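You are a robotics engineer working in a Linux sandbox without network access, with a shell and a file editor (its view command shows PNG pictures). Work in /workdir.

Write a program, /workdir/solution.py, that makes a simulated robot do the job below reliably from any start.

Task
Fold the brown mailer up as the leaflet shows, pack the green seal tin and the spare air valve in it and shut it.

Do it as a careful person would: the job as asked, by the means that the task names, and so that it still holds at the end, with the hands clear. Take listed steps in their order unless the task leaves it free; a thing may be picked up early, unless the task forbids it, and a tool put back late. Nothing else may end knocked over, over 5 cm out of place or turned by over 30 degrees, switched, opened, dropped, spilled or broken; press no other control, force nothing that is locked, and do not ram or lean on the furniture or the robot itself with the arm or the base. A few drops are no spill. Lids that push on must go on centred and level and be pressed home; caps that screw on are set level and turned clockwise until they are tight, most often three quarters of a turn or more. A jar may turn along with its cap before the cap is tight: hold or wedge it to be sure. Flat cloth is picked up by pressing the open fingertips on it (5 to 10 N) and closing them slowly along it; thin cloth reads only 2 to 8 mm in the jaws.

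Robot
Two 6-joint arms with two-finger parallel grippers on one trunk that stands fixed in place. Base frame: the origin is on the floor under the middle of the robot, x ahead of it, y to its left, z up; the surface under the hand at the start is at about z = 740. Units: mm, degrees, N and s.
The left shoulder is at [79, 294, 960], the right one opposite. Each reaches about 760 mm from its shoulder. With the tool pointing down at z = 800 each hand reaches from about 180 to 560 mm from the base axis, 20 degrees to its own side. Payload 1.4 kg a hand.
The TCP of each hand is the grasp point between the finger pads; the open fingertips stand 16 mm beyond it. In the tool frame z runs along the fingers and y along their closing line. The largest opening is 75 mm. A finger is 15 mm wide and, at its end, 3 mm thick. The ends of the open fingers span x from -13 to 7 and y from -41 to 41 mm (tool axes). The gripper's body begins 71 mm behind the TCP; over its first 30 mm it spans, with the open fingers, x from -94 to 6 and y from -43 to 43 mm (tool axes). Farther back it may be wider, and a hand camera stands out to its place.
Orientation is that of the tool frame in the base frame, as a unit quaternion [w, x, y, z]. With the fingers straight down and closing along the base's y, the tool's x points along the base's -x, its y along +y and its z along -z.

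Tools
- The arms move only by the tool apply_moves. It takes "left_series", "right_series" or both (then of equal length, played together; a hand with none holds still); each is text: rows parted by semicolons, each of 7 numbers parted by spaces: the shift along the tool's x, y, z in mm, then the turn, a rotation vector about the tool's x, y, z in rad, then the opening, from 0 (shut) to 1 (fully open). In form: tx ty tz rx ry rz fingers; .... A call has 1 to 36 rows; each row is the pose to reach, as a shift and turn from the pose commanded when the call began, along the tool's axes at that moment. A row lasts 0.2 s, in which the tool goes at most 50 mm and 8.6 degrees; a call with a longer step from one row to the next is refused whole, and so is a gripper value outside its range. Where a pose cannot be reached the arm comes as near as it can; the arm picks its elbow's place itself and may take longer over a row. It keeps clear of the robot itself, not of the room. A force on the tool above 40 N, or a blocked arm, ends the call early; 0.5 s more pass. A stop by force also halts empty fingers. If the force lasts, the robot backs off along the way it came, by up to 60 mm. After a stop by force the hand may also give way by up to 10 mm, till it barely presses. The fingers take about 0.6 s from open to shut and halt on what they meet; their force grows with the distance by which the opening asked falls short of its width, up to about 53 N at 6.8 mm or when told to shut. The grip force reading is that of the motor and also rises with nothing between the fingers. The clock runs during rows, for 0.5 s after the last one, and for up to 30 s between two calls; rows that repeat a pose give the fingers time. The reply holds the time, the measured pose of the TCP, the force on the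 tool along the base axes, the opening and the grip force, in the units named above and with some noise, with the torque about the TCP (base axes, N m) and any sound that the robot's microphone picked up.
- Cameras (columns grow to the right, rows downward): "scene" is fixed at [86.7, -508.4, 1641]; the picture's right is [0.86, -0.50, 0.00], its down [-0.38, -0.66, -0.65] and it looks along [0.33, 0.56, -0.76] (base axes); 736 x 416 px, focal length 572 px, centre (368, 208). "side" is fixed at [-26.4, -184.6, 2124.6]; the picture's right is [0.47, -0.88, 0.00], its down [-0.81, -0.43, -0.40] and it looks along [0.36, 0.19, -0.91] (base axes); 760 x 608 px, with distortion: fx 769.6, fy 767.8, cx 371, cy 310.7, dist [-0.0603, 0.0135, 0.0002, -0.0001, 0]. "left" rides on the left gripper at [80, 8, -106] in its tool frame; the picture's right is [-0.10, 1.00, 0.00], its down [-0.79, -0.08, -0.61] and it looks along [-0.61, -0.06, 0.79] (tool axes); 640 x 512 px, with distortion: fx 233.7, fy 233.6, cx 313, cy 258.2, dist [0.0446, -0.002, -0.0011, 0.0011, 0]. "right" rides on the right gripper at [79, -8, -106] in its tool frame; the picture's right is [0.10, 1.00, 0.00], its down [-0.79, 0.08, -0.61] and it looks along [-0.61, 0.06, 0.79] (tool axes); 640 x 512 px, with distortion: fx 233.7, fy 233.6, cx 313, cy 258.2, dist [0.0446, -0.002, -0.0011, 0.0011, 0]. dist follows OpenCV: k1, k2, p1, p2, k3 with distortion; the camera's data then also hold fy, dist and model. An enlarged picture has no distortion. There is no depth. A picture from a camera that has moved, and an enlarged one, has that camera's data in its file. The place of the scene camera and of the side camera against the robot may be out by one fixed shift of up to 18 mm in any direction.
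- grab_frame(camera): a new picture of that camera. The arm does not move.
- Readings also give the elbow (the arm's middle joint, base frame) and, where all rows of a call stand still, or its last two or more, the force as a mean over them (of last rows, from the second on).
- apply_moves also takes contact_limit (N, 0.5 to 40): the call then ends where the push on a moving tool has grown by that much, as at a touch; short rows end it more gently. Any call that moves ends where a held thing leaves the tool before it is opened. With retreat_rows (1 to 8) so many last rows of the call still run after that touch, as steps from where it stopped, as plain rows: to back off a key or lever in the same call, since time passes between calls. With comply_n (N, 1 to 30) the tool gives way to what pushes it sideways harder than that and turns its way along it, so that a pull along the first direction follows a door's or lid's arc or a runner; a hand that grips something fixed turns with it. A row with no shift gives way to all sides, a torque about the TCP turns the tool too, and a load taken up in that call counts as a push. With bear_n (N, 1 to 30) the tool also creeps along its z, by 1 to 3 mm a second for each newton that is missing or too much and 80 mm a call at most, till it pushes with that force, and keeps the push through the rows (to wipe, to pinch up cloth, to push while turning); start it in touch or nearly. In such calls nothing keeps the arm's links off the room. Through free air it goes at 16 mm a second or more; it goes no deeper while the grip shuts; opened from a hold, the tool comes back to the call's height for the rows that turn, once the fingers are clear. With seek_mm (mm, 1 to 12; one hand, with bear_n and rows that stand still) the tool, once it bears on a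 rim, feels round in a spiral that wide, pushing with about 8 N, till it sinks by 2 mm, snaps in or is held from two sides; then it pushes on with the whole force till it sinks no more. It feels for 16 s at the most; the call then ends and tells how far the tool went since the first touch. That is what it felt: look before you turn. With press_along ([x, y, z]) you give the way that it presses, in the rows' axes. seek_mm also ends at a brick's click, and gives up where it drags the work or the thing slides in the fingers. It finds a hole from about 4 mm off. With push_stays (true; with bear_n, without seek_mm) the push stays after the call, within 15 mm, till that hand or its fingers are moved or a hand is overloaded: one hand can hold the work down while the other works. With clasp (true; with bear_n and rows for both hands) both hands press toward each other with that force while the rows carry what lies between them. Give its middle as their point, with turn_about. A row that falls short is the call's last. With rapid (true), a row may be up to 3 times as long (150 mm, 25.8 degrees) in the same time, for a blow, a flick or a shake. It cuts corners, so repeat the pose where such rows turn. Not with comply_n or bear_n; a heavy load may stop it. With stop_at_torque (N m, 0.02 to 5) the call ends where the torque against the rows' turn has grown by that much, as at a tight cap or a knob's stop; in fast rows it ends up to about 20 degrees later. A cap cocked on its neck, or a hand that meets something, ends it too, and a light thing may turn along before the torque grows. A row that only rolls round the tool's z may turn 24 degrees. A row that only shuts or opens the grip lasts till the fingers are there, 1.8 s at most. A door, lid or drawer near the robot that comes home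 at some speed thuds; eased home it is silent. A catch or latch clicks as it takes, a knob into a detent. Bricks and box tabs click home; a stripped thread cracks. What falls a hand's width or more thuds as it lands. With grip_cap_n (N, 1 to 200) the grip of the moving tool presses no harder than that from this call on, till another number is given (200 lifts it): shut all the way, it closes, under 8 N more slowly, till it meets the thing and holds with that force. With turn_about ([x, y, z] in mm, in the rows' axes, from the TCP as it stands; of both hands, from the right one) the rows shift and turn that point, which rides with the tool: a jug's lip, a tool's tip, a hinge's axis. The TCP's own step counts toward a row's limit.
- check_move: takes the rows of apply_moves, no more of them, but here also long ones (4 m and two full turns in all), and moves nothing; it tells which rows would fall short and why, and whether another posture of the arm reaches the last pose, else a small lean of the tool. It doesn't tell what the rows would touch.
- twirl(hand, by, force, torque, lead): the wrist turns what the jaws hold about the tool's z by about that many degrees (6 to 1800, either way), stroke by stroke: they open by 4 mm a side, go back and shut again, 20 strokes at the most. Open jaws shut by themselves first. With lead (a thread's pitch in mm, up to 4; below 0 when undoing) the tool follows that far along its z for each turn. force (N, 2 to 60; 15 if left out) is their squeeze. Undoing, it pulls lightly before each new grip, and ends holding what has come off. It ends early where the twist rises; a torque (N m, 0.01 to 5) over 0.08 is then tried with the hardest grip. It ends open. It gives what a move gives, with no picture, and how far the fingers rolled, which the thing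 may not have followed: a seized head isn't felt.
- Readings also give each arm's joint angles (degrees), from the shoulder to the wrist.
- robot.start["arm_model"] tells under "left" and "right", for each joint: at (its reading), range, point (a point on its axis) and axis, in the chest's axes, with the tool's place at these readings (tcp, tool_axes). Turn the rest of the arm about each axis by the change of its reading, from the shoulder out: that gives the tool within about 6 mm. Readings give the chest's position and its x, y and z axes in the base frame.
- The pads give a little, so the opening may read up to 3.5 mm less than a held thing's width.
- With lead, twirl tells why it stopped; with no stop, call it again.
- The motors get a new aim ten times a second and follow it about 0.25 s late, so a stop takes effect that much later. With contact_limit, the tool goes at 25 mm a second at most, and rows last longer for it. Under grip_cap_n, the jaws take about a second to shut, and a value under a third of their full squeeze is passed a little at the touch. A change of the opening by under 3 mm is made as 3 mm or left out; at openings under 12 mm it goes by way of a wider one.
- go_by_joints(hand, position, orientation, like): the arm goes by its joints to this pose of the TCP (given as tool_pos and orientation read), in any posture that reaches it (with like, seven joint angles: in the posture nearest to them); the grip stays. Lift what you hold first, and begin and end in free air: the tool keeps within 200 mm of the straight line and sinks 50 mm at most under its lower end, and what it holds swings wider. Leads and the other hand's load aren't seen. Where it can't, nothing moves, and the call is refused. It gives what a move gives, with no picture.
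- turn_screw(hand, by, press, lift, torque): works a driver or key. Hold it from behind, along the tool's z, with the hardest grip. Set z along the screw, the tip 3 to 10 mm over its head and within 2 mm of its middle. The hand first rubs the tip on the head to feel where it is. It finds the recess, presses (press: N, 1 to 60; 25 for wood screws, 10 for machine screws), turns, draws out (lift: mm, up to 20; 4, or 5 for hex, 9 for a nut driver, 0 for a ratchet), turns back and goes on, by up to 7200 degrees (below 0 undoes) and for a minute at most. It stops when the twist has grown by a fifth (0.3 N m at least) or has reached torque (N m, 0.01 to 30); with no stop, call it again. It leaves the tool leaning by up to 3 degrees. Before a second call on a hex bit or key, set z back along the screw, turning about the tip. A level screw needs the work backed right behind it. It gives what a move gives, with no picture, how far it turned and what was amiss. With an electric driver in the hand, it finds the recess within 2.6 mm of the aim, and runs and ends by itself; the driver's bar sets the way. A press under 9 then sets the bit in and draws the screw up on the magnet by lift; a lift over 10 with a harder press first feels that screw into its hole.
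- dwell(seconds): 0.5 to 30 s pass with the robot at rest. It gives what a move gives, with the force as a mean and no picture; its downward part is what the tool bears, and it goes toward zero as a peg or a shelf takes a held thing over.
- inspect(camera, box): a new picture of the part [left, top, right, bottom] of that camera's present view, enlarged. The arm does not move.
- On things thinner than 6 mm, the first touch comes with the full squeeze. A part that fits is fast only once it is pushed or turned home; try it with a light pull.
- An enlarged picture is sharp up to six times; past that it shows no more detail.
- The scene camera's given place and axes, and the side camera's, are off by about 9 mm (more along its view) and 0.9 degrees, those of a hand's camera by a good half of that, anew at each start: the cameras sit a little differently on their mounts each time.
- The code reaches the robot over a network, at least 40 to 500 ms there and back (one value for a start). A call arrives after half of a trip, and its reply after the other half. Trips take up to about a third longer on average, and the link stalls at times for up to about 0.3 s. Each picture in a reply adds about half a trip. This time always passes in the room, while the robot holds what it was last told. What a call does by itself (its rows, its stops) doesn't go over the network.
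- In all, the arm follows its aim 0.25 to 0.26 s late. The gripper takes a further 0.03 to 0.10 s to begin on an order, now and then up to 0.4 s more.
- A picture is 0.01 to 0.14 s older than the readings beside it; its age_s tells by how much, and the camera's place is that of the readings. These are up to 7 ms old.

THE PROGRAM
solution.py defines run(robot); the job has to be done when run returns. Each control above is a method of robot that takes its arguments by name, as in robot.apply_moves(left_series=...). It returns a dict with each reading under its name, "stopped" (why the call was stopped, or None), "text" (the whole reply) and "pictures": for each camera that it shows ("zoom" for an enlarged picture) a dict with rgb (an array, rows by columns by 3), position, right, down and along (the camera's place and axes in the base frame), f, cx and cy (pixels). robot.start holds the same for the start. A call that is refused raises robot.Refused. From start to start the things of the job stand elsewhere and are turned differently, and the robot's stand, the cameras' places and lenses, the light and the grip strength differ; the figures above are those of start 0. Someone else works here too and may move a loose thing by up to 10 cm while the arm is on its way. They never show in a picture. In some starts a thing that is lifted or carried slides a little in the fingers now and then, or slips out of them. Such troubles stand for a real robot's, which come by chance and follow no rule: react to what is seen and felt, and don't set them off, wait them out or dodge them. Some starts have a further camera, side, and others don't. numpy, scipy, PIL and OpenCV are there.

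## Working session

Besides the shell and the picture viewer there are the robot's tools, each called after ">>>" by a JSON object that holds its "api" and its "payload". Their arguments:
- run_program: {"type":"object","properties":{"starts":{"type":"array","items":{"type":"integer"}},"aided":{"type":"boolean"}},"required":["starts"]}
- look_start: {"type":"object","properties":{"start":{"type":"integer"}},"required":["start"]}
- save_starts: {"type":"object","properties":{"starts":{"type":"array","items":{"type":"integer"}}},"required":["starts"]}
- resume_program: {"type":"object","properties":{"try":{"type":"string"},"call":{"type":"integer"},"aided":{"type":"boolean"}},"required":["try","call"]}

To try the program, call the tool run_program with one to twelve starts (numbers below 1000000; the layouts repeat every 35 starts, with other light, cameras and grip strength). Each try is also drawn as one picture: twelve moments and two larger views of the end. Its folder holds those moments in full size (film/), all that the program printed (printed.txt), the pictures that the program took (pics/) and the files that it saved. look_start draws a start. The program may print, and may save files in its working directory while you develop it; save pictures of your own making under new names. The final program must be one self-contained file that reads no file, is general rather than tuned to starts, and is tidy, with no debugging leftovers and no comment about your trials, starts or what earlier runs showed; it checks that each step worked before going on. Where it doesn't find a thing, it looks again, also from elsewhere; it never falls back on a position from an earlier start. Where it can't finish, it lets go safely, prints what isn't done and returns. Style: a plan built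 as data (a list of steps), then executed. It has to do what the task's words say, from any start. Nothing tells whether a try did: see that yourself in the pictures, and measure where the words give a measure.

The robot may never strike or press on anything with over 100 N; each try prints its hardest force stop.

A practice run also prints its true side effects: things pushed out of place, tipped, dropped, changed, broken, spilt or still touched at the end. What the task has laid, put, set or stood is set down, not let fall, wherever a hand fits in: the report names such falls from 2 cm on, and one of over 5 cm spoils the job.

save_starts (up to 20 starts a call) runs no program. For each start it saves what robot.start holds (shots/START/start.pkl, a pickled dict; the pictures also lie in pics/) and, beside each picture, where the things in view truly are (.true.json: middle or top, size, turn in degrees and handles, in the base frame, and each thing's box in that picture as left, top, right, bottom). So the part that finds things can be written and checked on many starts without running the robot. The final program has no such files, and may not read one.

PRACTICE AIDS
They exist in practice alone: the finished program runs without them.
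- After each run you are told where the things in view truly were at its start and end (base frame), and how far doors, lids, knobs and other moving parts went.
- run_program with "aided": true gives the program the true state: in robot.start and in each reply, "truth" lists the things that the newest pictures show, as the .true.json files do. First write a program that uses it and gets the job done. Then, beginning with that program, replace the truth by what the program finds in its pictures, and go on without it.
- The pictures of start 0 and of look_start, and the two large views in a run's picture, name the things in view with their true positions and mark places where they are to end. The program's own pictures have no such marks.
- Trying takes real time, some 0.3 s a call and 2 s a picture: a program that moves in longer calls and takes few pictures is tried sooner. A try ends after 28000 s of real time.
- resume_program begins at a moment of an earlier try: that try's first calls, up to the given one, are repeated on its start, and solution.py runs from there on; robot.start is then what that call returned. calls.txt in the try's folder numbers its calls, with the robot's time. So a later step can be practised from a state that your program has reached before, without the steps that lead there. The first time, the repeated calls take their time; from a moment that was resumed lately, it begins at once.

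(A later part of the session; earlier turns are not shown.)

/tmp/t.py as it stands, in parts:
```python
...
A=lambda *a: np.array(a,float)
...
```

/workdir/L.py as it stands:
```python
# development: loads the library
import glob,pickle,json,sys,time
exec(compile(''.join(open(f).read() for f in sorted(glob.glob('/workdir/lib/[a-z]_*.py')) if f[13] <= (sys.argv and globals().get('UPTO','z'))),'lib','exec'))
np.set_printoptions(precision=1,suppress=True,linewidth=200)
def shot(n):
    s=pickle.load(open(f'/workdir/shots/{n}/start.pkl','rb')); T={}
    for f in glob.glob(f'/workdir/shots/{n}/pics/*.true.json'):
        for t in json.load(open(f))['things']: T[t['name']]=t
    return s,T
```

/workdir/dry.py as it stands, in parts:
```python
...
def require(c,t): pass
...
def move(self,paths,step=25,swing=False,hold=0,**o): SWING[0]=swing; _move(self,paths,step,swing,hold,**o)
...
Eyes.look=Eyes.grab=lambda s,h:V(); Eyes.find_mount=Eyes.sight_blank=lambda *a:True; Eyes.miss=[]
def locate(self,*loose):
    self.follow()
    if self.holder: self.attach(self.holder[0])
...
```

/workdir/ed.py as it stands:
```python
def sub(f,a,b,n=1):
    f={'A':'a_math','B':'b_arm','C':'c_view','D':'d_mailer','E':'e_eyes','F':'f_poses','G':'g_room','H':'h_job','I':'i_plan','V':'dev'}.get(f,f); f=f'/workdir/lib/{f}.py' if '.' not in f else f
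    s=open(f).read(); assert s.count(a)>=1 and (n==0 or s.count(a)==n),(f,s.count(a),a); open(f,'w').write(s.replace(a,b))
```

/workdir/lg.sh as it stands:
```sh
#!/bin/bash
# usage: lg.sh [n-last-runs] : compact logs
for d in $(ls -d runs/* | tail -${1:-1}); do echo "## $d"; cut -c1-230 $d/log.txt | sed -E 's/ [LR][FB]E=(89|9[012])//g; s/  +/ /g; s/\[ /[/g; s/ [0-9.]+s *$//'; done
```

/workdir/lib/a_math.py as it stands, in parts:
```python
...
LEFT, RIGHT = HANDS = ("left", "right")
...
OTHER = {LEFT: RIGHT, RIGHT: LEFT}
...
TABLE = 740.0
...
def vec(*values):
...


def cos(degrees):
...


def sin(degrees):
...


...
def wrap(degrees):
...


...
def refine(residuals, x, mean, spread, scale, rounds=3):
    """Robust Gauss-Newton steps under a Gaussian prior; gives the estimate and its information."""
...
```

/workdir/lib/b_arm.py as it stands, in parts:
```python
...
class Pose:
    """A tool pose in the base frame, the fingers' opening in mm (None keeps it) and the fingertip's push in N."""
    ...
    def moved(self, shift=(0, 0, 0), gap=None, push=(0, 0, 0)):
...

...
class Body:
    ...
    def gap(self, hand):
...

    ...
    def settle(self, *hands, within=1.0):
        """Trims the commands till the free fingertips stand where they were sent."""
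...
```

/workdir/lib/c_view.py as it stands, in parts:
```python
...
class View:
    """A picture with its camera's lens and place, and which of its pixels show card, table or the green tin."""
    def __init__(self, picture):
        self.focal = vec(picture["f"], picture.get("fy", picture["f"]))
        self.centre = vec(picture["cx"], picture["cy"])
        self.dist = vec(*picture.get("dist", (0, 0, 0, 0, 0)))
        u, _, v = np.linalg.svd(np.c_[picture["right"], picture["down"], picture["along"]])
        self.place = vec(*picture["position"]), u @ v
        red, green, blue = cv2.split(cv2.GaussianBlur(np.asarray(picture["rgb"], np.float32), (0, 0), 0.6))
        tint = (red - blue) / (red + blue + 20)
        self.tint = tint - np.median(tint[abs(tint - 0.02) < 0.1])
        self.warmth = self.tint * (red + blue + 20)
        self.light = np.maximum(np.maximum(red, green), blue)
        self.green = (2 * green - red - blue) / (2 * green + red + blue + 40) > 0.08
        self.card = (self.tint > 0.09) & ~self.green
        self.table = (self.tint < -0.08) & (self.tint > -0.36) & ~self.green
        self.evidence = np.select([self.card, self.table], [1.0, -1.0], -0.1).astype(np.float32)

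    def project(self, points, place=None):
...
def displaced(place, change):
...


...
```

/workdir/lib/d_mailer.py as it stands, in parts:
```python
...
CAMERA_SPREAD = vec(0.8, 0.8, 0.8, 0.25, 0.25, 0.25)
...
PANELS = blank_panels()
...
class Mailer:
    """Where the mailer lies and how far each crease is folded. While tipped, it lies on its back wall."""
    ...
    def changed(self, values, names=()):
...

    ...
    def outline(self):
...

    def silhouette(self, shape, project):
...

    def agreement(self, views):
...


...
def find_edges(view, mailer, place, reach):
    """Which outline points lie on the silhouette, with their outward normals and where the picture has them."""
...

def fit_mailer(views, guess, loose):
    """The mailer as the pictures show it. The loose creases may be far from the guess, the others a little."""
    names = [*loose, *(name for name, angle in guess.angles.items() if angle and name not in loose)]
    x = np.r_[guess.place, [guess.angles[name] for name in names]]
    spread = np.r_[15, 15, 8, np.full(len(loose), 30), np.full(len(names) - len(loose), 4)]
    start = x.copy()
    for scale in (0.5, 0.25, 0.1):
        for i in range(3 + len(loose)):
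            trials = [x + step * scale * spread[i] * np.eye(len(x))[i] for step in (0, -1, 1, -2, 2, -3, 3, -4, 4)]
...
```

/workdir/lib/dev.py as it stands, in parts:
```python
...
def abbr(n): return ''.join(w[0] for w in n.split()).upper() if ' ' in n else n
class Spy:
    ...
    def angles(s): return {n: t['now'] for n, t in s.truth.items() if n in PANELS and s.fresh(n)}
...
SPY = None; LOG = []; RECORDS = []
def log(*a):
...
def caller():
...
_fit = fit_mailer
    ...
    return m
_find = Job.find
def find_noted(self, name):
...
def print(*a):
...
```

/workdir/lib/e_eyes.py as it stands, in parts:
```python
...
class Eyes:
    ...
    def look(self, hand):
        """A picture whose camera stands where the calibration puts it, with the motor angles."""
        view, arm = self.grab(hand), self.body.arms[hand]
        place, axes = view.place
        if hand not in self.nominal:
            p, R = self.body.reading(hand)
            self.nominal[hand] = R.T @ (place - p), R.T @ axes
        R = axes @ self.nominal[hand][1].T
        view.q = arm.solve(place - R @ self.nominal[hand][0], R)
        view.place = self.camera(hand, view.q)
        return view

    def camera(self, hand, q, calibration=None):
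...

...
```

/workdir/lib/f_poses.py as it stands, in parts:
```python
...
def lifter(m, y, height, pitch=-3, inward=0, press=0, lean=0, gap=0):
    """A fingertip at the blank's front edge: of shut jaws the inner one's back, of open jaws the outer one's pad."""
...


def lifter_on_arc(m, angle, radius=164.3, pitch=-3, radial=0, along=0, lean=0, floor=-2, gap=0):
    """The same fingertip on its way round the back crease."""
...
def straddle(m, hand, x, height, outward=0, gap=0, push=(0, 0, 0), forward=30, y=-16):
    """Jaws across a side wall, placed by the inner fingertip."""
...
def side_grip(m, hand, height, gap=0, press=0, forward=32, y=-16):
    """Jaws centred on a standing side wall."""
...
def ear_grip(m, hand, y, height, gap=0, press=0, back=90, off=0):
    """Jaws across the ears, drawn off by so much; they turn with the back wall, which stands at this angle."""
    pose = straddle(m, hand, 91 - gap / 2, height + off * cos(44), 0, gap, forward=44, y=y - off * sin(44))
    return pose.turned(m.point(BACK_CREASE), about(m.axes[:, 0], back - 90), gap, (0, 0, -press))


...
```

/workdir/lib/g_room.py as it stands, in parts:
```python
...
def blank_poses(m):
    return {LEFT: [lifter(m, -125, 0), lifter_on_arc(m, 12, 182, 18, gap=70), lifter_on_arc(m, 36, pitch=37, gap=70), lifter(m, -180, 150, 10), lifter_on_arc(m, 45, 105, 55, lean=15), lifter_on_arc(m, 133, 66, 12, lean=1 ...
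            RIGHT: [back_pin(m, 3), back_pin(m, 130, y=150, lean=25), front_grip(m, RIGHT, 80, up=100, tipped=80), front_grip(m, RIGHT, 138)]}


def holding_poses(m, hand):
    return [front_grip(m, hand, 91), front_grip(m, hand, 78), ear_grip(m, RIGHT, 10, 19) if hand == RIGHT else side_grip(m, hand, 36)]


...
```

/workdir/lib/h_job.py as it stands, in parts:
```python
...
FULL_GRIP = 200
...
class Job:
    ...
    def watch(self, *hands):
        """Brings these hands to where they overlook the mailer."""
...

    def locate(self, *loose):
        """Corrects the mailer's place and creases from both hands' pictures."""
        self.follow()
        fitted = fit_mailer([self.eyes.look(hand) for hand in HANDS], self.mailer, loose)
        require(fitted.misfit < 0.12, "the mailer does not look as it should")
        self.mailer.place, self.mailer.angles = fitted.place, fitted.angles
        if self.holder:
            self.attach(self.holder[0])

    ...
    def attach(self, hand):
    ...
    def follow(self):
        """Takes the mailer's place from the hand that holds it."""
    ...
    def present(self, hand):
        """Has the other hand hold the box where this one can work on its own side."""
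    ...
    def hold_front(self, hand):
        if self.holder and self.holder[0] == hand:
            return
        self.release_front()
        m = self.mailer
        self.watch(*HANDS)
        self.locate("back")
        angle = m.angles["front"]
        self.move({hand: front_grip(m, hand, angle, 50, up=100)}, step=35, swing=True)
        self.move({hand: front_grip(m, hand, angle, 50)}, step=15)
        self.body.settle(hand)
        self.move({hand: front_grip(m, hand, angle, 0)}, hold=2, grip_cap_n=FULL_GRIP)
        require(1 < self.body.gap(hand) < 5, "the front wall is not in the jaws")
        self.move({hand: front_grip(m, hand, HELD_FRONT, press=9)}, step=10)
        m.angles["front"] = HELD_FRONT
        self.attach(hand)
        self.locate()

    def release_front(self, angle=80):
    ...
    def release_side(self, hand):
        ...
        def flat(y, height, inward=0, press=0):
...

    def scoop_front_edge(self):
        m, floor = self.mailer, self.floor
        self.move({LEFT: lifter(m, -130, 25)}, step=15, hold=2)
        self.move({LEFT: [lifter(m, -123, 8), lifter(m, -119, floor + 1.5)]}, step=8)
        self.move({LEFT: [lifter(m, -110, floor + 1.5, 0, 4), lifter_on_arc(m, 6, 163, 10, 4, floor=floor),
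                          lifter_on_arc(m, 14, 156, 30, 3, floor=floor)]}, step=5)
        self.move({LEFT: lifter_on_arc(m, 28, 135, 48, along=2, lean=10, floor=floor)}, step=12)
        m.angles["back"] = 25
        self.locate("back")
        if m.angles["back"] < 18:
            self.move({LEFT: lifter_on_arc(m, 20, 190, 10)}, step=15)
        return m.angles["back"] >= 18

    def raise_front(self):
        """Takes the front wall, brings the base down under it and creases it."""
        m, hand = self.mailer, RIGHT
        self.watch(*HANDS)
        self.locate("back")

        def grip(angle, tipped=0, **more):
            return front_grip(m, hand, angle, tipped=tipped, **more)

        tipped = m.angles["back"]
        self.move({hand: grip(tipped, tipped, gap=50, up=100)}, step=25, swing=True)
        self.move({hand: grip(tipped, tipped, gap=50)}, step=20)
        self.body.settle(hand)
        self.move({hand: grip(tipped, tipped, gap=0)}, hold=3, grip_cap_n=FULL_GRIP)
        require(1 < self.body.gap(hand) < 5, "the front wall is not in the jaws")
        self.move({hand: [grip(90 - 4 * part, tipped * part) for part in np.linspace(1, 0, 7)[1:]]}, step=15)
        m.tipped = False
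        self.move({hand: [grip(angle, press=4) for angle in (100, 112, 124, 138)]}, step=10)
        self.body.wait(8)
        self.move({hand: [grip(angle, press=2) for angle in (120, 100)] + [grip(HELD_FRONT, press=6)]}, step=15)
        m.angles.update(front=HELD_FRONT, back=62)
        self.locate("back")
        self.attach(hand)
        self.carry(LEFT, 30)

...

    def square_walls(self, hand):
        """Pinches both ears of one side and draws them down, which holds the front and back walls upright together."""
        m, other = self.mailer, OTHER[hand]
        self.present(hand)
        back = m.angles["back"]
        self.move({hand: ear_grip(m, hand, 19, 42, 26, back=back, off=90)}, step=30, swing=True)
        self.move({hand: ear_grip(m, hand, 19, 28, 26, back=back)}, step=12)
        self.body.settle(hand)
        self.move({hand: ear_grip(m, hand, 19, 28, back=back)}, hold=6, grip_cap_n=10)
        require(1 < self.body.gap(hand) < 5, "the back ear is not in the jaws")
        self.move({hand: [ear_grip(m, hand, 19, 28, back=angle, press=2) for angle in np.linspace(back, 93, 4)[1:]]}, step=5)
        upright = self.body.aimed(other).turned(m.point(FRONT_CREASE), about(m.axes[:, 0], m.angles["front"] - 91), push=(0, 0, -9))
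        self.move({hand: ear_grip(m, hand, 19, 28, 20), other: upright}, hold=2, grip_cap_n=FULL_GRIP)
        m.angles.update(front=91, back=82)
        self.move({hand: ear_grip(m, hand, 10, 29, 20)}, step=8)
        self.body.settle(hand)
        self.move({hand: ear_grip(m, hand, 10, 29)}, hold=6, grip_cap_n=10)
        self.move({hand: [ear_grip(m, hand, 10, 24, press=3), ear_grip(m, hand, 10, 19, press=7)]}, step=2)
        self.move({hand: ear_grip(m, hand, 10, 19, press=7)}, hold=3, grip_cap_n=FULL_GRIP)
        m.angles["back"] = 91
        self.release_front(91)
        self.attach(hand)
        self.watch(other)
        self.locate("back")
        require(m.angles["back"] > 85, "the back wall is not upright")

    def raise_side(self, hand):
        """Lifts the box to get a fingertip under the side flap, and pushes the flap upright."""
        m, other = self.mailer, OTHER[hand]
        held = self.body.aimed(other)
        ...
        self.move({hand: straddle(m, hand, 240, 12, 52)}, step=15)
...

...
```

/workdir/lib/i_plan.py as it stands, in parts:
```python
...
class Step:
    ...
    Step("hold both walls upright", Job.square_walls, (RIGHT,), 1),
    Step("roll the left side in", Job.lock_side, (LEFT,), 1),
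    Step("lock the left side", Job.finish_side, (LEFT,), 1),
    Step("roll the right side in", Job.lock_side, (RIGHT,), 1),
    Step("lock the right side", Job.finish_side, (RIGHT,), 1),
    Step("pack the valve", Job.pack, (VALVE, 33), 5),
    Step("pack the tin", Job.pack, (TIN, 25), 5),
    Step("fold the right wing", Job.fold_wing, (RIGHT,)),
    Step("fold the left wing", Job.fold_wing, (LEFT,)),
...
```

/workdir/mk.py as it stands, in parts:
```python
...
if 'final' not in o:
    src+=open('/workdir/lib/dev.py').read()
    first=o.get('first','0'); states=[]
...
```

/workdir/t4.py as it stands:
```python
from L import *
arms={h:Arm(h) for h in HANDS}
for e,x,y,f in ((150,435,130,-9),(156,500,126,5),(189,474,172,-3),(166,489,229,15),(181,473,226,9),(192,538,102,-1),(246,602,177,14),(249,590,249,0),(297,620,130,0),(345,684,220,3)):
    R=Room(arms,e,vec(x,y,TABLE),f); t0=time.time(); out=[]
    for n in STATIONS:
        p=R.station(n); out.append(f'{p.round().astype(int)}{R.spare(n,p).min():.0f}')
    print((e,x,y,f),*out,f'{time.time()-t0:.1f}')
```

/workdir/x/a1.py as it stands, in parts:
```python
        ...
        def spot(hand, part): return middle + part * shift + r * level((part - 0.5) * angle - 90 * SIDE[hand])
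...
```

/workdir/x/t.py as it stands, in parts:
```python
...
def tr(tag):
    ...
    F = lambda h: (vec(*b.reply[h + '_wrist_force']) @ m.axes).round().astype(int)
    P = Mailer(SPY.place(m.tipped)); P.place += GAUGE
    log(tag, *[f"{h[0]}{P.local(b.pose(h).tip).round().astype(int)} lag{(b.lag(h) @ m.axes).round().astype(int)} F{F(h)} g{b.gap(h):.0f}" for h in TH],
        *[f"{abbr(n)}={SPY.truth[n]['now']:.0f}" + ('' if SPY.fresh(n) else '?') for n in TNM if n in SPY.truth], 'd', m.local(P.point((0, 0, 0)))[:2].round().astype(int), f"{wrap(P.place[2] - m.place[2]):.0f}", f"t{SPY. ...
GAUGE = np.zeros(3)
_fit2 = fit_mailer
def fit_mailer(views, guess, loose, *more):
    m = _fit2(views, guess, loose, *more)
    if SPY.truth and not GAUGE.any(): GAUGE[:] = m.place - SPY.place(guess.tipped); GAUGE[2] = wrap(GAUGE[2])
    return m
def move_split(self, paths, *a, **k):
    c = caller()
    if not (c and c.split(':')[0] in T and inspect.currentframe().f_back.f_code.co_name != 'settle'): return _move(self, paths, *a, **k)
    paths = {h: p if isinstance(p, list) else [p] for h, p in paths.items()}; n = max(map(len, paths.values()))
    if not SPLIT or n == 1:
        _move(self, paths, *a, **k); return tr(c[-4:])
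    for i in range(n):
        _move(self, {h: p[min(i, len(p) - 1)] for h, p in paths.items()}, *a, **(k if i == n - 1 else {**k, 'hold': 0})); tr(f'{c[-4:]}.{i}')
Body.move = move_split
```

```bash
cd /workdir && cat > /tmp/e.py <<'E'
from ed import sub
import re
s=open('lib/d_mailer.py').read()
s=s[:s.index('def fit_mailer(')]+'''def search_mailer(views, guess, loose):
    """A rough fit of a mailer that may lie far from the guess."""
    random, spread = np.random.default_rng(0), np.r_[60, 60, 20, np.full(len(loose), 30)]
    best = [np.r_[guess.place, [guess.angles[name] for name in loose]]]
    for scale in (1, 0.6, 0.35, 0.2):
        trials = [x + scale * spread * random.normal(size=len(x)) for x in best for _ in range(300 // len(best))]
        best = sorted(best + trials, key=lambda x: -guess.changed(x, loose).agreement(views))[:6]
    return guess.changed(best[0], loose)


def fit_mailer(views, guess, loose, doubt):
    """The mailer as the pictures show it, and its misfit. The loose creases may be far from the guess, the others a little."""
    names = [*loose, *(name for name, angle in guess.angles.items() if angle and name not in loose)]
    x = np.r_[guess.place, [guess.angles[name] for name in names]]
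    spread = np.r_[doubt, doubt, doubt / 2, np.full(len(loose), 30), np.full(len(names) - len(loose), 4)]
    start = x.copy()
    for scale in (0.5, 0.25, 0.1):
        for i in range(3 + len(loose)):
            trials = [x + step * scale * spread[i] * np.eye(len(x))[i] for step in (0, -1, 1, -2, 2, -3, 3, -4, 4)]
            x = max(trials, key=lambda y: guess.changed(y, names).agreement(views) - 15 * np.sum(((y - start) / spread) ** 2))
    count = len(x)
    start, x = (np.r_[y, np.zeros(6 * len(views))] for y in (start, x))
    spread = np.concatenate([spread] + [view.doubt * CAMERA_SPREAD for view in views])
    for reach in (10, 6, 4, 3):
        def places(y):
            return [displaced(view.place, change) for view, change in zip(views, y[count:].reshape(-1, 6))]

        edges = [find_edges(view, guess.changed(x, names), place, reach) for view, place in zip(views, places(x))]

        def residuals(y):
            points = guess.changed(y, names).outline()[0]
            return np.concatenate([((view.project(points[index], place) - seen) * normals).sum(1) / 3
                                   for view, place, (index, normals, seen) in zip(views, places(y), edges)])

        if sum(len(index) for index, _, _ in edges) < 50:
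            return guess, np.inf
        x, _ = refine(residuals, x, start, spread, reach / 6, 2)
    fitted = guess.changed(x, names)
    misfit = outline_misfit(views, places(x), fitted)
    fitted.angles = {name: (fitted if name in (*loose, "back") else guess).angles[name] for name in PANELS}
    return fitted, misfit


def outline_misfit(views, places, mailer):
    """Along the mailer's outline, the share of spots with table just inside it or card just outside."""
    wrong = right = 0
    for view, place in zip(views, places):
        mask = mailer.silhouette(view.card.shape, lambda points: view.project(points, place))
        inside, outside = (cv2.distanceTransform(each, cv2.DIST_L2, 3) for each in (mask, 1 - mask))
        inside, outside = (inside > 3) & (inside < 8), (outside > 2) & (outside < 7)
        wrong += view.table[inside].sum() + view.card[outside].sum()
        right += view.card[inside].sum() + view.table[outside].sum()
    return wrong / (right + wrong + 1)


'''
open('lib/d_mailer.py','w').write(s)
sub('C','''        self.place = vec(*picture["position"]), u @ v
''','''        self.place, self.doubt = (vec(*picture["position"]), u @ v), 1.0
''')
sub('E','''        view.place = self.camera(hand, view.q)
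        return view
''','''        view.place, view.doubt = self.camera(hand, view.q), 1 + np.linalg.norm(arm.push) / 15
        return view
''')
E
PYTHONPATH=. python3 /tmp/e.py
cat > rf.py <<'E'
# development: refits the saved locates offline
exec(open('/workdir/L.py').read())
import os
def records(run):
    for d in sorted(glob.glob(f'/workdir/runs/{run}*')):
        if not os.path.exists(d+'/locates.pkl'): continue
        pics=sorted(f for f in glob.glob(d+'/pics/*.png') if not os.path.basename(f).startswith('000'))
        for i,r in enumerate(pickle.load(open(d+'/locates.pkl','rb'))):
            r['id']=f"{d.split('/')[-1]}#{i}"; r['pics']=[pics[c-1] for c,*_ in r['views']]; yield r
def views(r):
    out=[]
    for f,(c,h,place,q,*more) in zip(r['pics'],r['views']):
        assert f.endswith(h+'.png'),(f,h)
        p=json.load(open(f[:-4]+'.json')); p['rgb']=cv2.imread(f)[...,::-1]; v=View(p); v.place=place; v.doubt=more[0] if more else 1; out.append(v)
    return out
def guess(r):
    g=r['guess'][2]; return Mailer(g['place'],g['angles'],g['tipped'])
E
cat > /tmp/a.py <<'E'
exec(open('/workdir/rf.py').read())
for r in records('102_start[135]'):
    if 'find_blank' in r['where']: continue
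    V=views(r); g=guess(r); m,mis=fit_mailer(V,g,r['loose'],15); d=m.place-r['place']; d[2]=wrap(d[2]); A=r['angles']
    print(r['id'][9:],r['where'].split(':')[0][:9],d.round().astype(int),*[f'{m.angles[n]-A[n]:+.0f}' for n in r['loose'] if n in A],f'{mis:.2f}',end=' | ')
E
time python3 /tmp/a.py | sed -E 's/ +/ /g; s/\[ /[/g'
```

```text
1#9 raise_bac [-3 -1 0] -0 0.00 | 1#10 raise_bac [-5 -1 0] -2 0.01 | 1#11 raise_bac [-5 -1 0] -1 0.01 | 1#12 raise_bac [-5 0 0] -1 0.01 | 1#13 raise_bac [-4 0 0] -1 0.01 | 1#14 scoop_fro [-10 -6 -1] +1 0.05 | 1#15 raise_bac [-6 14 -3] +13 0.13 | 1#16 scoop_fro [-6 14 -3] +20 inf | 1#17 raise_bac [-4 -1 0] -0 0.00 | 1#18 raise_bac [-5 -3 0] -4 0.11 | 1#19 raise_bac [-5 2 0] +1 0.12 | 1#20 scoop_fro [-12 -5 1] -0 0.06 | 1#21 raise_bac [-3 -1 0] +0 0.02 | 1#22 raise_fro [-4 0 0] +0 0.02 | 1#23 raise_fro [-15 26 -3] -59 0.39 | 1#24 raise_fro [-14 27 -3] -58 0.39 | 3#6 raise_bac [-8 -11 -1] -0 0.00 | 3#7 raise_bac [-10 -12 -1] -2 0.01 | 3#8 raise_bac [-9 -11 -1] -1 0.03 | 3#9 scoop_fro [-13 -15 -1] +0 0.06 | 3#10 raise_bac [-13 -2 -3] +8 0.15 | 3#11 scoop_fro [-24 4 -2] +8 0.11 | 3#12 raise_bac [-17 -1 -2] +6 0.14 | 3#13 scoop_fro [-24 4 -2] +8 0.12 | 3#14 raise_bac [-15 -2 -2] +6 0.14 | 3#15 scoop_fro [-23 3 -2] +7 0.12 | 3#16 raise_bac [-15 -4 -2] +5 0.14 | 3#17 scoop_fro [-20 1 -2] +7 0.13 | 3#18 raise_bac [-16 -3 -2] +5 0.14 | 3#19 scoop_fro [-23 3 -2] +8 0.11 | 3#20 raise_bac [-9 -11 -1] +0 0.00 | 3#21 raise_bac [-15 -13 -1] -3 0.04 | 3#22 scoop_fro [-11 -24 -4] -2 0.10 | 3#23 raise_bac [-17 -15 0] -3 0.05 | 3#24 scoop_fro [-13 -24 -3] -2 0.10 | 3#25 raise_bac [-13 -16 -2] -2 0.03 | 3#26 scoop_fro [-5 -26 -6] -2 0.12 | 3#27 raise_bac [-9 6 -5] +9 0.25 | 3#28 scoop_fro [-10 9 -9] +12 0.27 | 3#29 raise_bac [-8 -12 -1] +0 0.00 | 3#30 raise_bac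 [-8 -12 -1] +0 0.00 | 3#31 raise_bac [-10 -3 -3] +13 0.09 | 3#32 scoop_fro [-2 -15 -4] +0 0.03 | 3#33 raise_bac [-7 -12 -2] -2 0.02 | 3#34 raise_fro [-7 -13 -2] -1 0.02 | 3#35 raise_fro [-9 -10 -2] -0 0.01 | 3#36 carry [-10 -12 -1] 0.02 | 3#37 fold_ears [-10 -10 -1] -0 0.03 | 3#38 carry [-8 -10 -2] 0.04 | 3#39 hold_fron [-6 -10 -1] 0.03 | 3#40 hold_fron [-6 -10 -1] 0.02 | 3#41 fold_ears [-7 -9 -1] -1 0.02 | 3#42 square_wa [-7 -12 -2] -1 0.04 | 3#43 carry [-11 -12 -2] 0.03 | 3#44 roll_side [-12 -12 -2] 0.04 | 3#45 finish_si [-10 -10 -1] 0.01 | 3#46 carry [-6 -9 -1] 0.01 | 3#47 roll_side [-8 -9 -1] 0.04 | 3#48 carry [-6 -9 -1] 0.02 | 3#49 bring [-5 -10 -1] 0.03 | 3#50 pack [-6 -11 -1] 0.04 | 3#51 bring [-6 -10 -1] 0.03 | 3#52 pack [-6 -10 -1] 0.01 | 3#53 bring [-6 -10 -1] 0.02 | 3#54 hold_lid [-6 -10 -1] 0.02 | 3#55 fold_wing [-7 -10 -2] +3 0.02 | 3#56 bring [-7 -10 -2] 0.02 | 3#57 hold_lid [-7 -10 -2] 0.02 | 3#58 fold_wing [-6 -11 -1] +2 0.02 | 3#59 bring [-6 -11 -1] 0.02 | 3#60 hold_fron [-6 -11 -1] 0.02 | 3#61 hold_fron [-9 -10 -1] 0.03 | 3#62 carry [-8 -10 -2] 0.03 | 3#63 bring [-6 -10 -1] 0.02 | 3#64 fold_flap [-6 -10 -1] 0.02 | 3#65 fold_flap [-7 -11 -2] 0.03 | 3#66 tuck_flap [-7 -11 -2] 0.03 | 3#67 tuck_flap [-7 -10 -2] +1 +1 0.04 | 3#68 tuck_flap [-7 -10 -1] -3 0.02 | 3#69 tuck_flap [-7 -10 -1] -4 0.02 | 3#70 tuck_flap [-6 -12 -1] +1 +0 0.01 | 3#71 tuck_flap [-7 -11 -1] +0 -1 0.03 | 3#72 tuck_flap [-7 -11 -1] -1 0.03 | 3#73 tuck_flap [-6 -10 -1] +2 -0 0.02 | 3#74 tuck_flap [-7 -12 -1] -1 0.01 | 5#5 raise_bac [-1 2 0] -0 0.00 | 5#6 raise_bac [-3 1 0] -2 0.01 | 5#7 raise_bac [-3 2 0] -1 0.01 | 5#8 scoop_fro [-5 -3 -1] +1 0.03 | 5#9 raise_bac [-3 17 -3] +14 0.16 | 5#10 scoop_fro [9 26 -7] +15 0.30 | 5#11 raise_bac [-1 2 0] -0 0.00 | 5#12 raise_bac [-1 2 0] -0 0.00 |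 5#13 raise_bac [-2 2 0] -1 0.01 | 5#14 scoop_fro [-8 0 0] +1 0.07 | 5#15 raise_bac [0 1 0] +0 0.02 | 5#16 raise_fro [-1 1 0] +0 0.02 | 5#17 raise_fro [-4 3 -1] -1 0.01 | 5#18 carry [-2 0 0] 0.03 | 5#19 fold_ears [-3 1 0] -1 0.02 | 5#20 carry [-2 1 0] 0.03 | 5#21 hold_fron [0 1 -1] 0.03 | 5#22 hold_fron [-2 1 0] 0.02 | 5#23 fold_ears [-1 3 0] -0 0.02 | 5#24 carry [0 2 0] 0.02 | 5#25 square_wa [-3 1 -1] -1 0.06 | 
real	0m28.351s
user	0m27.707s
sys	0m0.184s
```

```bash
cd /workdir && cat > /tmp/e.py <<'E'
from ed import sub
sub('H','''    def locate(self, *loose):
        """Corrects the mailer's place and creases from both hands' pictures."""
        self.follow()
        fitted = fit_mailer([self.eyes.look(hand) for hand in HANDS], self.mailer, loose)
        require(fitted.misfit < 0.12, "the mailer does not look as it should")
        self.mailer.place, self.mailer.angles = fitted.place, fitted.angles
''','''    def locate(self, *loose, doubt=15):
        """Corrects the mailer's place, which may be so many millimetres out, and its loose creases from both hands' pictures."""
        self.follow()
        views = [self.eyes.look(hand) for hand in HANDS]
        fits = [fit_mailer(views, self.mailer, loose, doubt)]
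        if fits[0][1] > 0.07 and doubt >= 15:
            fits.append(fit_mailer(views, search_mailer(views, self.mailer, loose), loose, doubt))
        fitted, misfit = min(fits, key=lambda fit: fit[1])
        require(misfit < 0.15, "the mailer does not look as it should")
        self.mailer.place, self.mailer.angles = fitted.place, fitted.angles
''')
sub('H','''            self.locate("back")
            if m.angles["back"] < 3.5:''','''            self.locate("back", doubt=2)
            if m.angles["back"] < 3.5:''')
s=open('lib/h_job.py').read()
a=s.index('    def scoop_front_edge'); b=s.index('    def raise_front')
s=s[:a]+'''    def scoop_front_edge(self):
        """Slips a slanting fingertip under the raised edge and lifts it; tells whether the blank came along."""
        m, floor = self.mailer, self.floor + 5

        def lifted(angle, radius, pitch, radial=0, along=0):
            return lifter_on_arc(m, angle, radius, pitch, radial, along, pitch - 55 if pitch > 55 else 0, floor)

        self.move({LEFT: lifter(m, -140, 30, 30)}, step=15, hold=2)
        self.move({LEFT: [lifter(m, -130, floor + 8, 45), lifter(m, -122, floor, 45, 0, 1)]}, step=8)
        self.move({LEFT: [lifter(m, -104, floor, 45, 3, 1), lifted(8, 154, 55, 3), lifted(20, 150, 65, 2, 1), lifted(34, 138, 65, 1, 2)]}, step=6)
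        m.angles["back"] = 34
        self.locate("back", doubt=2)
        if m.angles["back"] < 24:
            self.move({LEFT: lifted(25, 190, 45)}, step=15)
        return m.angles["back"] >= 24

'''+s[b:]
a=s.index('    def square_walls'); b=s.index('    def raise_side')
s=s[:a]+'''    def pinch_ears(self, hand, y, height, back=90):
        """Shuts the jaws lightly on what stands of the ears at this spot."""
        m = self.mailer
        self.move({hand: ear_grip(m, hand, y, height, 44, back=back, off=90)}, step=30, swing=True)
        self.move({hand: ear_grip(m, hand, y, height, 44, back=back)}, step=12)
        self.body.settle(hand)
        self.move({hand: ear_grip(m, hand, y, height, back=back)}, hold=6, grip_cap_n=10)
        require(1 < self.body.gap(hand) < 5, "the ear is not in the jaws")

    def square_walls(self, hand):
        """One hand draws the back wall upright by its ear; the other pinches both its ears, which holds both walls upright."""
        m, other = self.mailer, OTHER[hand]
        self.present(hand)
        back = m.angles["back"]
        self.pinch_ears(hand, 19, 28, back)
        self.move({hand: ear_grip(m, hand, 19, 28, back=back)}, hold=2, grip_cap_n=FULL_GRIP)
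        self.move({hand: [ear_grip(m, hand, 19, 28, back=angle, press=3) for angle in np.linspace(back, 94, 4)[1:]]}, step=5)
        self.move({hand: ear_grip(m, hand, 19, 28, back=94, press=7)}, step=5)
        m.angles["back"] = 90
        self.release_front(82)
        self.attach(hand)
        self.watch(other)
        self.locate("back")
        self.pinch_ears(other, 8, 25)
        self.move({other: [ear_grip(m, other, 9, 21, press=3), ear_grip(m, other, 10, 17, press=7)]}, step=2)
        self.move({other: ear_grip(m, other, 10, 17, press=7)}, hold=3, grip_cap_n=FULL_GRIP)
        m.angles["front"] = 90
        self.release_side(hand)
        self.attach(other)
        self.watch(hand)
        self.locate("back", "front", doubt=4)
        require(m.angles["back"] > 85, "the back wall is not upright")

'''+s[b:]
open('lib/h_job.py','w').write(s)
sub('F','''    pose = straddle(m, hand, 91 - gap / 2, height''','''    pose = straddle(m, hand, 91 - 0.4 * gap, height''')
sub('G','''lifter(m, -125, 0), lifter_on_arc(m, 12''','''lifter(m, -130, 5, 45), lifter_on_arc(m, 20, 150, 65, lean=10), lifter_on_arc(m, 12''')
sub('G','''ear_grip(m, RIGHT, 10, 19) if hand == RIGHT else side_grip(m, hand, 36)]''','''ear_grip(m, hand, 10, 17) if hand == LEFT else side_grip(m, hand, 36)]''')
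sub('I','''    Step("roll the left side in", Job.lock_side, (LEFT,), 1),
    Step("lock the left side", Job.finish_side, (LEFT,), 1),
    Step("roll the right side in", Job.lock_side, (RIGHT,), 1),
    Step("lock the right side", Job.finish_side, (RIGHT,), 1),
''','''    Step("roll the right side in", Job.lock_side, (RIGHT,), 1),
    Step("lock the right side", Job.finish_side, (RIGHT,), 1),
    Step("roll the left side in", Job.lock_side, (LEFT,), 1),
    Step("lock the left side", Job.finish_side, (LEFT,), 1),
''')
s=open('lib/dev.py').read()
a=s.index('def fit_mailer('); b=s.index('_find = Job.find')
s=s[:a]+'''def fit_mailer(views, guess, loose, *more):
    rec = dict(where=caller(), views=[(v.call, v.hand, v.place, v.q, v.doubt) for v in views], guess=flat(guess), loose=loose, more=more, holder=JOB.holder)
    import copy; rec = copy.deepcopy(rec); RECORDS.append(rec)
    if SPY.truth: rec.update(place=SPY.place(guess.tipped), angles=SPY.angles(), tilt=SPY.truth['brown mailer']['tilt'], z=SPY.truth['brown mailer']['centre'][2])
    pickle.dump(RECORDS, open('locates.pkl', 'wb'))
    m, mis = _fit(views, guess, loose, *more)
    if not SPY.truth:
        log(' loc', rec['where'], m.place.round().astype(int), ' '.join(f'{abbr(n)}={m.angles[n]:.0f}' for n in loose), f'mis {mis:.2f}', 'BAD' * (mis > 0.07)); return m, mis
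    d = m.place - rec['place']; d[2] = wrap(d[2]); A = rec['angles']
    if 'gauge' not in JOB.__dict__ and mis < 0.04: JOB.gauge = d.copy()
    d = d - JOB.__dict__.get('gauge', 0)
    bad = np.linalg.norm(d[:2]) > 7 or abs(d[2]) > 3 or any(abs(m.angles[n] - A[n]) > 7 for n in loose if n in A) or mis > 0.07
    log(' loc', rec['where'], rec['place'].round().astype(int), 'err', d.round().astype(int), ' '.join(f'{abbr(n)}={a:.0f}' + (f'({m.angles[n] - a:+.0f})' if n in loose else '') for n, a in A.items() if n in loose or abs(a - m.angles[n]) > 3 + 7 * (n[-3:] in ('top', 'ner'))),
        f'tilt {rec["tilt"]}' if rec['tilt'] > 2 and not guess.tipped else '', f'mis {mis:.2f}', 'BAD' if bad else '')
    return m, mis
'''+s[b:]
open('lib/dev.py','w').write(s)
s=open('x/t.py').read()
a=s.index('GAUGE = np'); b=s.index('def move_split')
s=s[:a]+s[b:]
s=s.replace("P.place += GAUGE","P.place += JOB.__dict__.get('gauge', 0)").replace("    P = Mailer(SPY","    if 'gauge' not in JOB.__dict__: JOB.gauge = m.place - SPY.place(m.tipped); JOB.gauge[2] = wrap(JOB.gauge[2])\n    P = Mailer(SPY")
open('x/t.py','w').write(s)
sub('dry.py','def locate(self,*loose):','def locate(self,*loose,**k):')
E
PYTHONPATH=. python3 /tmp/e.py; python3 t4.py; ONLY="leaf J hands trunk swing table" python3 dry.py 4 13 8 0 29
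```

```text
(150, 435, 130, -9) [382 -36 191]39 [ 393 -261  -89]34 [370 -11 -77]36 [366  35 -79]39 [ 437  -24 -111]40 0.7
(156, 500, 126, 5) [406 -46 184]40 [ 410 -226  -89]39 [409  -7 -89]40 [383  25 -81]39 [ 437  -19 -110]40 0.7
(189, 474, 172, -3) [397 -43 187]40 [ 405 -203  -88]40 [403  -7 -87]40 [382  28 -81]40 [ 437  -17 -109]40 0.6
(166, 489, 229, 15) [410 -45 183]50 [ 415 -130  -89]44 [414  -7 -90]40 [368  28 -80]39 [ 437  -17 -109]40 0.5
(181, 473, 226, 9) [410 -46 183]40 [ 413 -147  -88]40 [411  -6 -86]40 [369  40 -78]39 [ 437  -17 -109]40 0.6
(192, 538, 102, -1) [410 -45 183]47 [ 411 -230  -88]39 [415  -5 -90]57 [410  -5 -87]40 [ 437  -19 -110]40 0.5
(246, 602, 177, 14) [410 -45 183]63 [ 415 -130  -89]46 [415  -5 -90]57 [415  -5 -89]50 [ 437  -17 -109]40 0.3
(249, 590, 249, 0) [410 -45 183]63 [ 415 -130  -89]56 [415  -5 -90]57 [415  -5 -89]57 [ 437  -17 -109]40 0.3
(297, 620, 130, 0) [410 -45 183]63 [ 415 -130  -89]46 [415  -5 -90]57 [415  -5 -89]57 [ 437  -17 -109]40 0.3
(345, 684, 220, 3) [430 -45 183]40 [ 425 -130  -89]40 [425  -5 -90]40 [425  -5 -89]40 [ 437  -17 -109]40 0.3
layout 8 edge 150.0 {'tin': (array([231., 227.]), -59.0), 'valve': (array([ 278., -334.]), -161.0)} (array([435., 130., 740.]), -9)
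   4 raise_back:1395 rtable 10 carriage
   4 raise_back:1396 rtable 10 carriage
   4 raise_back:1411 hands 22 finger-finger row 8/9
   5 raise_front:1468 hands 17 carriage-j5 row 9/12
   5 raise_front:1472 hands 10 carriage-j5 row 9/10
   5 carry:1105<raise_front:1476 hands 3 carriage-j5 row 0/21
   6 fold_ears:1493 hands 18 finger-carriage row 22/23
   6 fold_ears:1501 hands 19 finger-carriage row 35/36
   7 fold_ears:1493 hands 19 carriage-finger row 22/23
   7 fold_ears:1501 hands 18 carriage-carriage row 35/36
   8 pinch_ears:1513<square_walls:1523 hands 19 body-carriage row 3/8
   8 square_walls:1525 hands 24 carriage-body row 5/6
   8 square_walls:1526 hands 24 carriage-body row 0/1
   8 release_front:1156<square_walls:1528 hands 24 carriage-body row 1/2
   8 pinch_ears:1512<square_walls:1532 ltrunk -32 
   8 pinch_ears:1513<square_walls:1532 ltrunk -17 
   10 release_side:1179<finish_side:1595 ltrunk -9 
   10 watch:1001<finish_side:1597 ltrunk -5 
   time 410
layout 0 edge 246.0 {'tin': (array([399., 383.]), 162.0), 'valve': (array([ 586., -223.]), 81.0)} (array([602., 177., 740.]), 14)
   4 raise_back:1395 rtable 10 carriage
   4 raise_back:1396 rtable 10 carriage
   4 raise_back:1411 hands 22 finger-finger row 8/9
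   5 raise_front:1472 hands 20 finger-j5 row 9/10
   5 carry:1105<raise_front:1476 hands 15 carriage-j5 row 0/19
   6 fold_ears:1493 hands 18 finger-carriage row 22/23
   6 fold_ears:1501 hands 19 finger-carriage row 35/36
   7 fold_ears:1493 hands 19 carriage-finger row 22/23
   7 fold_ears:1501 hands 18 carriage-carriage row 35/36
   8 pinch_ears:1513<square_walls:1523 hands 19 body-carriage row 3/8
   8 square_walls:1525 hands 24 carriage-body row 5/6
   8 square_walls:1526 hands 24 carriage-body row 0/1
   8 release_front:1156<square_walls:1528 hands 24 carriage-body row 1/2
   8 release_front:1157<square_walls:1528 hands 24 body-j5 row 2/5
   time 377
layout 29 edge 297.0 {'tin': (array([459., 358.]), -131.0), 'valve': (array([ 514., -292.]), -132.0)} (array([620., 130., 740.]), 0)
   4 raise_back:1395 rtable 10 carriage
   4 raise_back:1396 rtable 10 carriage
   4 raise_back:1411 hands 22 finger-finger row 8/9
   5 raise_front:1472 hands 21 carriage-j5 row 9/10
   5 carry:1105<raise_front:1476 hands 16 carriage-j5 row 0/19
   6 fold_ears:1493 hands 18 finger-carriage row 22/23
   6 fold_ears:1501 hands 19 finger-carriage row 35/36
   7 fold_ears:1493 hands 19 carriage-finger row 22/23
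   7 fold_ears:1501 hands 18 carriage-carriage row 35/36
   8 pinch_ears:1513<square_walls:1523 hands 19 body-carriage row 3/8
   8 square_walls:1525 hands 24 carriage-body row 5/6
   8 square_walls:1526 hands 24 carriage-body row 0/1
   8 release_front:1156<square_walls:1528 hands 24 carriage-body row 1/2
   8 release_front:1157<square_walls:1528 hands 24 body-j5 row 2/5
   time 398
```

```bash
cd /workdir && cat > /tmp/e.py <<'E'
from ed import sub
sub('F','''    pose = straddle(m, hand, 91 - 0.4 * gap, height + off * cos(44), 0, gap, forward=44, y=y - off * sin(44))''','''    pose = straddle(m, hand, 91 - 0.4 * gap, height, 0, gap, forward=44, y=y)''')
sub('F','''def ear_grip(m, hand, y, height, gap=0, press=0, back=90, off=0):
    """Jaws across the ears, drawn off by so much; they turn''','''def ear_grip(m, hand, y, height, gap=0, press=0, back=90):
    """Jaws across the ears; they turn''')
sub('H','''ear_grip(m, hand, y, height, 44, back=back, off=90)''','''ear_grip(m, hand, y - 10, 90, 44, back=back)''')
sub('G','''ear_grip(m, RIGHT, 19, 42, off=90, back=66)''','''ear_grip(m, RIGHT, 9, 90, 44, back=60)''')
sub('H','''pose.moved(self.mailer.axes @ (0, -42, 75))}, step=20)

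    def let_go''','''pose.moved(self.mailer.axes @ (0, -20, 70))}, step=20)

    def let_go''')
sub('F','''    return Pose(vec(x - 95, y - 170 * s, TABLE + 150), frame''','''    aside = 170 + 35 * max(0, s * cos(m.place[2]))
    return Pose(vec(x - 95, y - aside * s, TABLE + 150), frame''')
E
PYTHONPATH=. python3 /tmp/e.py; ONLY="leaf J hands trunk swing" python3 dry.py 4 13 8 | grep -v "hands [12][0-9]"; cat > x/e.py <<'E'
T=('square_walls','pinch_ears'); TH=HANDS; TNM=('back','front','right front ear','right back ear','left front ear','left back ear'); CAM='scene'; SPLIT=False
E
python3 mk.py first=8 last=13 ck=102 extra=x/t.py,x/e.py
```

```text
layout 8 edge 150.0 {'tin': (array([231., 227.]), -59.0), 'valve': (array([ 278., -334.]), -161.0)} (array([435., 130., 740.]), -9)
   10 release_side:1180<finish_side:1596 ltrunk 12 
   10 watch:1002<finish_side:1598 ltrunk 13 
   time 408
resume 102_start0 call 200
resume 102_start3 call 329
resume 102_start5 call 236
resume 102_start6 call 215
```

>>> {"api": "resume_program", "payload": {"try": "102_start6", "call": 215, "aided": true}}

```text
start 6: the program ran to its end; ended at 407 s after 14 calls; force stops 0; side effects: none; picture: runs/106_start6/film.png
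truly, at the start (base frame, mm): brown mailer middle [385.0, 5.0, 741.0], turned -42.0 degrees; green seal tin middle [461.0, 377.0, 748.0], turned -12.0 degrees; brown mailer inside top [387.0, 8.0, 743.0], turned -42.0 degrees; spare air valve middle [457.0, -215.0, 749.0], turned 40.0 degrees; brown mailer left back ear middle [355.0, 140.0, 741.0], turned to 0.0 degrees (shut 90.0, open 0.0); brown mailer left lid wing middle [416.0, 195.0, 741.0], turned to 0.0 degrees (shut 90.0, open 0.0); brown mailer left outer wall middle [293.0, 88.0, 741.0], turned to -0.0 degrees (shut 90.0, open 0.0); brown mailer left wall top middle [268.0, 111.0, 741.0], turned to -0.0 degrees (shut 90.0, open 0.0); brown mailer left inner wall middle [243.0, 133.0, 741.0], turned to -0.0 degrees (shut 90.0, open 0.0); brown mailer back wall middle [440.0, 66.0, 741.0], turned to -0.0 degrees (shut 90.0, open 0.0); brown mailer lid middle [494.0, 125.0, 741.0], turned to -0.0 degrees (shut 90.0, open 0.0); brown mailer left front ear middle [247.0, 20.0, 741.0], turned to -0.0 degrees (shut 90.0, open 0.0); brown mailer tuck flap middle [545.0, 182.0, 741.0], turned to -0.0 degrees (shut 90.0, open 0.0); brown mailer front wall middle [330.0, -56.0, 741.0], turned to 0.0 degrees (shut 90.0, open 0.0); brown mailer right lid wing middle [571.0, 56.0, 741.0], turned to 0.0 degrees (shut 90.0, open 0.0); brown mailer right back ear middle [522.0, -11.0, 741.0], turned to 0.0 degrees (shut 90.0, open 0.0)
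truly, at the end (base frame, mm): brown mailer middle [422.0, -2.0, 741.0], turned -93.0 degrees; green seal tin middle [461.0, 377.0, 748.0], turned -12.0 degrees; brown mailer inside top [426.0, -2.0, 743.0], turned -93.0 degrees; spare air valve middle [396.0, -418.0, 749.0], turned 2.0 degrees; brown mailer left front ear middle [393.0, 93.0, 773.0], turned to 82.5 degrees (shut 90.0, open 0.0); brown mailer right lid wing middle [524.0, -111.0, 838.0], turned to 0.0 degrees (shut 90.0, open 0.0); brown mailer front wall middle [367.0, 1.0, 771.0], turned to 82.1 degrees (shut 90.0, open 0.0); brown mailer right back ear middle [464.0, -97.0, 778.0], turned to 80.8 degrees (shut 90.0, open 0.0); brown mailer right front ear middle [384.0, -95.0, 773.0], turned to 75.9 degrees (shut 90.0, open 0.0); brown mailer lid middle [529.0, -6.0, 838.0], turned to -0.6 degrees (shut 90.0, open 0.0); brown mailer left back ear middle [473.0, 90.0, 778.0], turned to 80.2 degrees (shut 90.0, open 0.0); brown mailer left outer wall middle [428.0, 122.0, 742.0], turned to 0.6 degrees (shut 90.0, open 0.0); brown mailer right outer wall middle [417.0, -125.0, 742.0], turned to 0.4 degrees (shut 90.0, open 0.0); brown mailer back wall middle [489.0, -5.0, 768.0], turned to 60.5 degrees (shut 90.0, open 0.0); brown mailer tuck flap middle [567.0, -8.0, 904.0], turned to 0.1 degrees (shut 90.0, open 0.0); brown mailer left wall top middle [430.0, 156.0, 742.0], turned to 0.0 degrees (shut 90.0, open 0.0)
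truly, parts that move: brown mailer left back ear turns from 90 (shut) to 0 (open) degrees: 0 at the start, 0 to 80.2 on the way, 80.2 at the end; brown mailer left lid wing turns from 90 (shut) to 0 (open) degrees: 0 at the start, 0 to 1.3 on the way, 1.3 at the end; brown mailer left outer wall turns from 90 (shut) to 0 (open) degrees: -0 at the start, -0 to 0.7 on the way, 0.6 at the end; brown mailer left wall top turns from 90 (shut) to 0 (open) degrees: -0 at the start, -0 to -0 on the way, 0 at the end; brown mailer left inner wall turns from 90 (shut) to 0 (open) degrees: -0 at the start, -0 to -0 on the way, -0 at the end; brown mailer back wall turns from 90 (shut) to 0 (open) degrees: -0 at the start, -0 to 62.8 on the way, 60.5 at the end; brown mailer lid turns from 90 (shut) to 0 (open) degrees: -0 at the start, -0.6 to -0 on the way, -0.6 at the end; brown mailer left front ear turns from 90 (shut) to 0 (open) degrees: -0 at the start, -0 to 82.5 on the way, 82.5 at the end
hold both walls upright: the ear is not in the jaws
NOT DONE 8 hold both walls upright
```

```bash
cd /workdir; ./lg.sh | head -40
```

```text
## runs/106_start6
 215 389 == 8 hold both walls upright
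 217 393 1513 l[-39 -54 32] lag[2 1 -3] F[0 2 10] g2 r[95 53 96] lag[0 -2 -3] F[4 -7 0] g44 back=63 front=86 RFE=76 RBE=81 LFE=82 LBE=80 d [0 0] 0 
 219 395 1514 l[-39 -54 32] lag[2 1 -3] F[1 -1 9] g2 r[99 29 34] lag[3 -6 -6] F[0 0 2] g44 back=63 front=86 RFE=76 RBE=81 LFE=82 LBE=80 d [0 0] 0 
 223 399 1516 l[-39 -54 32] lag[2 1 -3] F[-1 0 8] g2 r[89 39 46] lag[-2 4 6] F[1 -3 1] g17 back=63 front=86 RFE=76 RBE=86 LFE=82 LBE=80 d [0 0] 0 
 223 399 PRINT hold both walls upright: the ear is not in the jaws
 229 407 PRINT NOT DONE 8 hold both walls upright
```

```bash
cd /workdir && cat > /tmp/e.py <<'E'
from ed import sub
sub('H','''        self.move({hand: ear_grip(m, hand, y, height, 44, back=back)}, step=12)
        self.body.settle(hand)
''','''        self.move({hand: ear_grip(m, hand, y, height, 44, back=back)}, step=12, grip_cap_n=FULL_GRIP)
        self.move({hand: ear_grip(m, hand, y, height, 16, back=back)}, hold=1)
        self.body.settle(hand)
''')
E
PYTHONPATH=. python3 /tmp/e.py; python3 mk.py first=8 last=13 ck=102 extra=x/t.py,x/e.py >/dev/null
```

```text
(no output)
```

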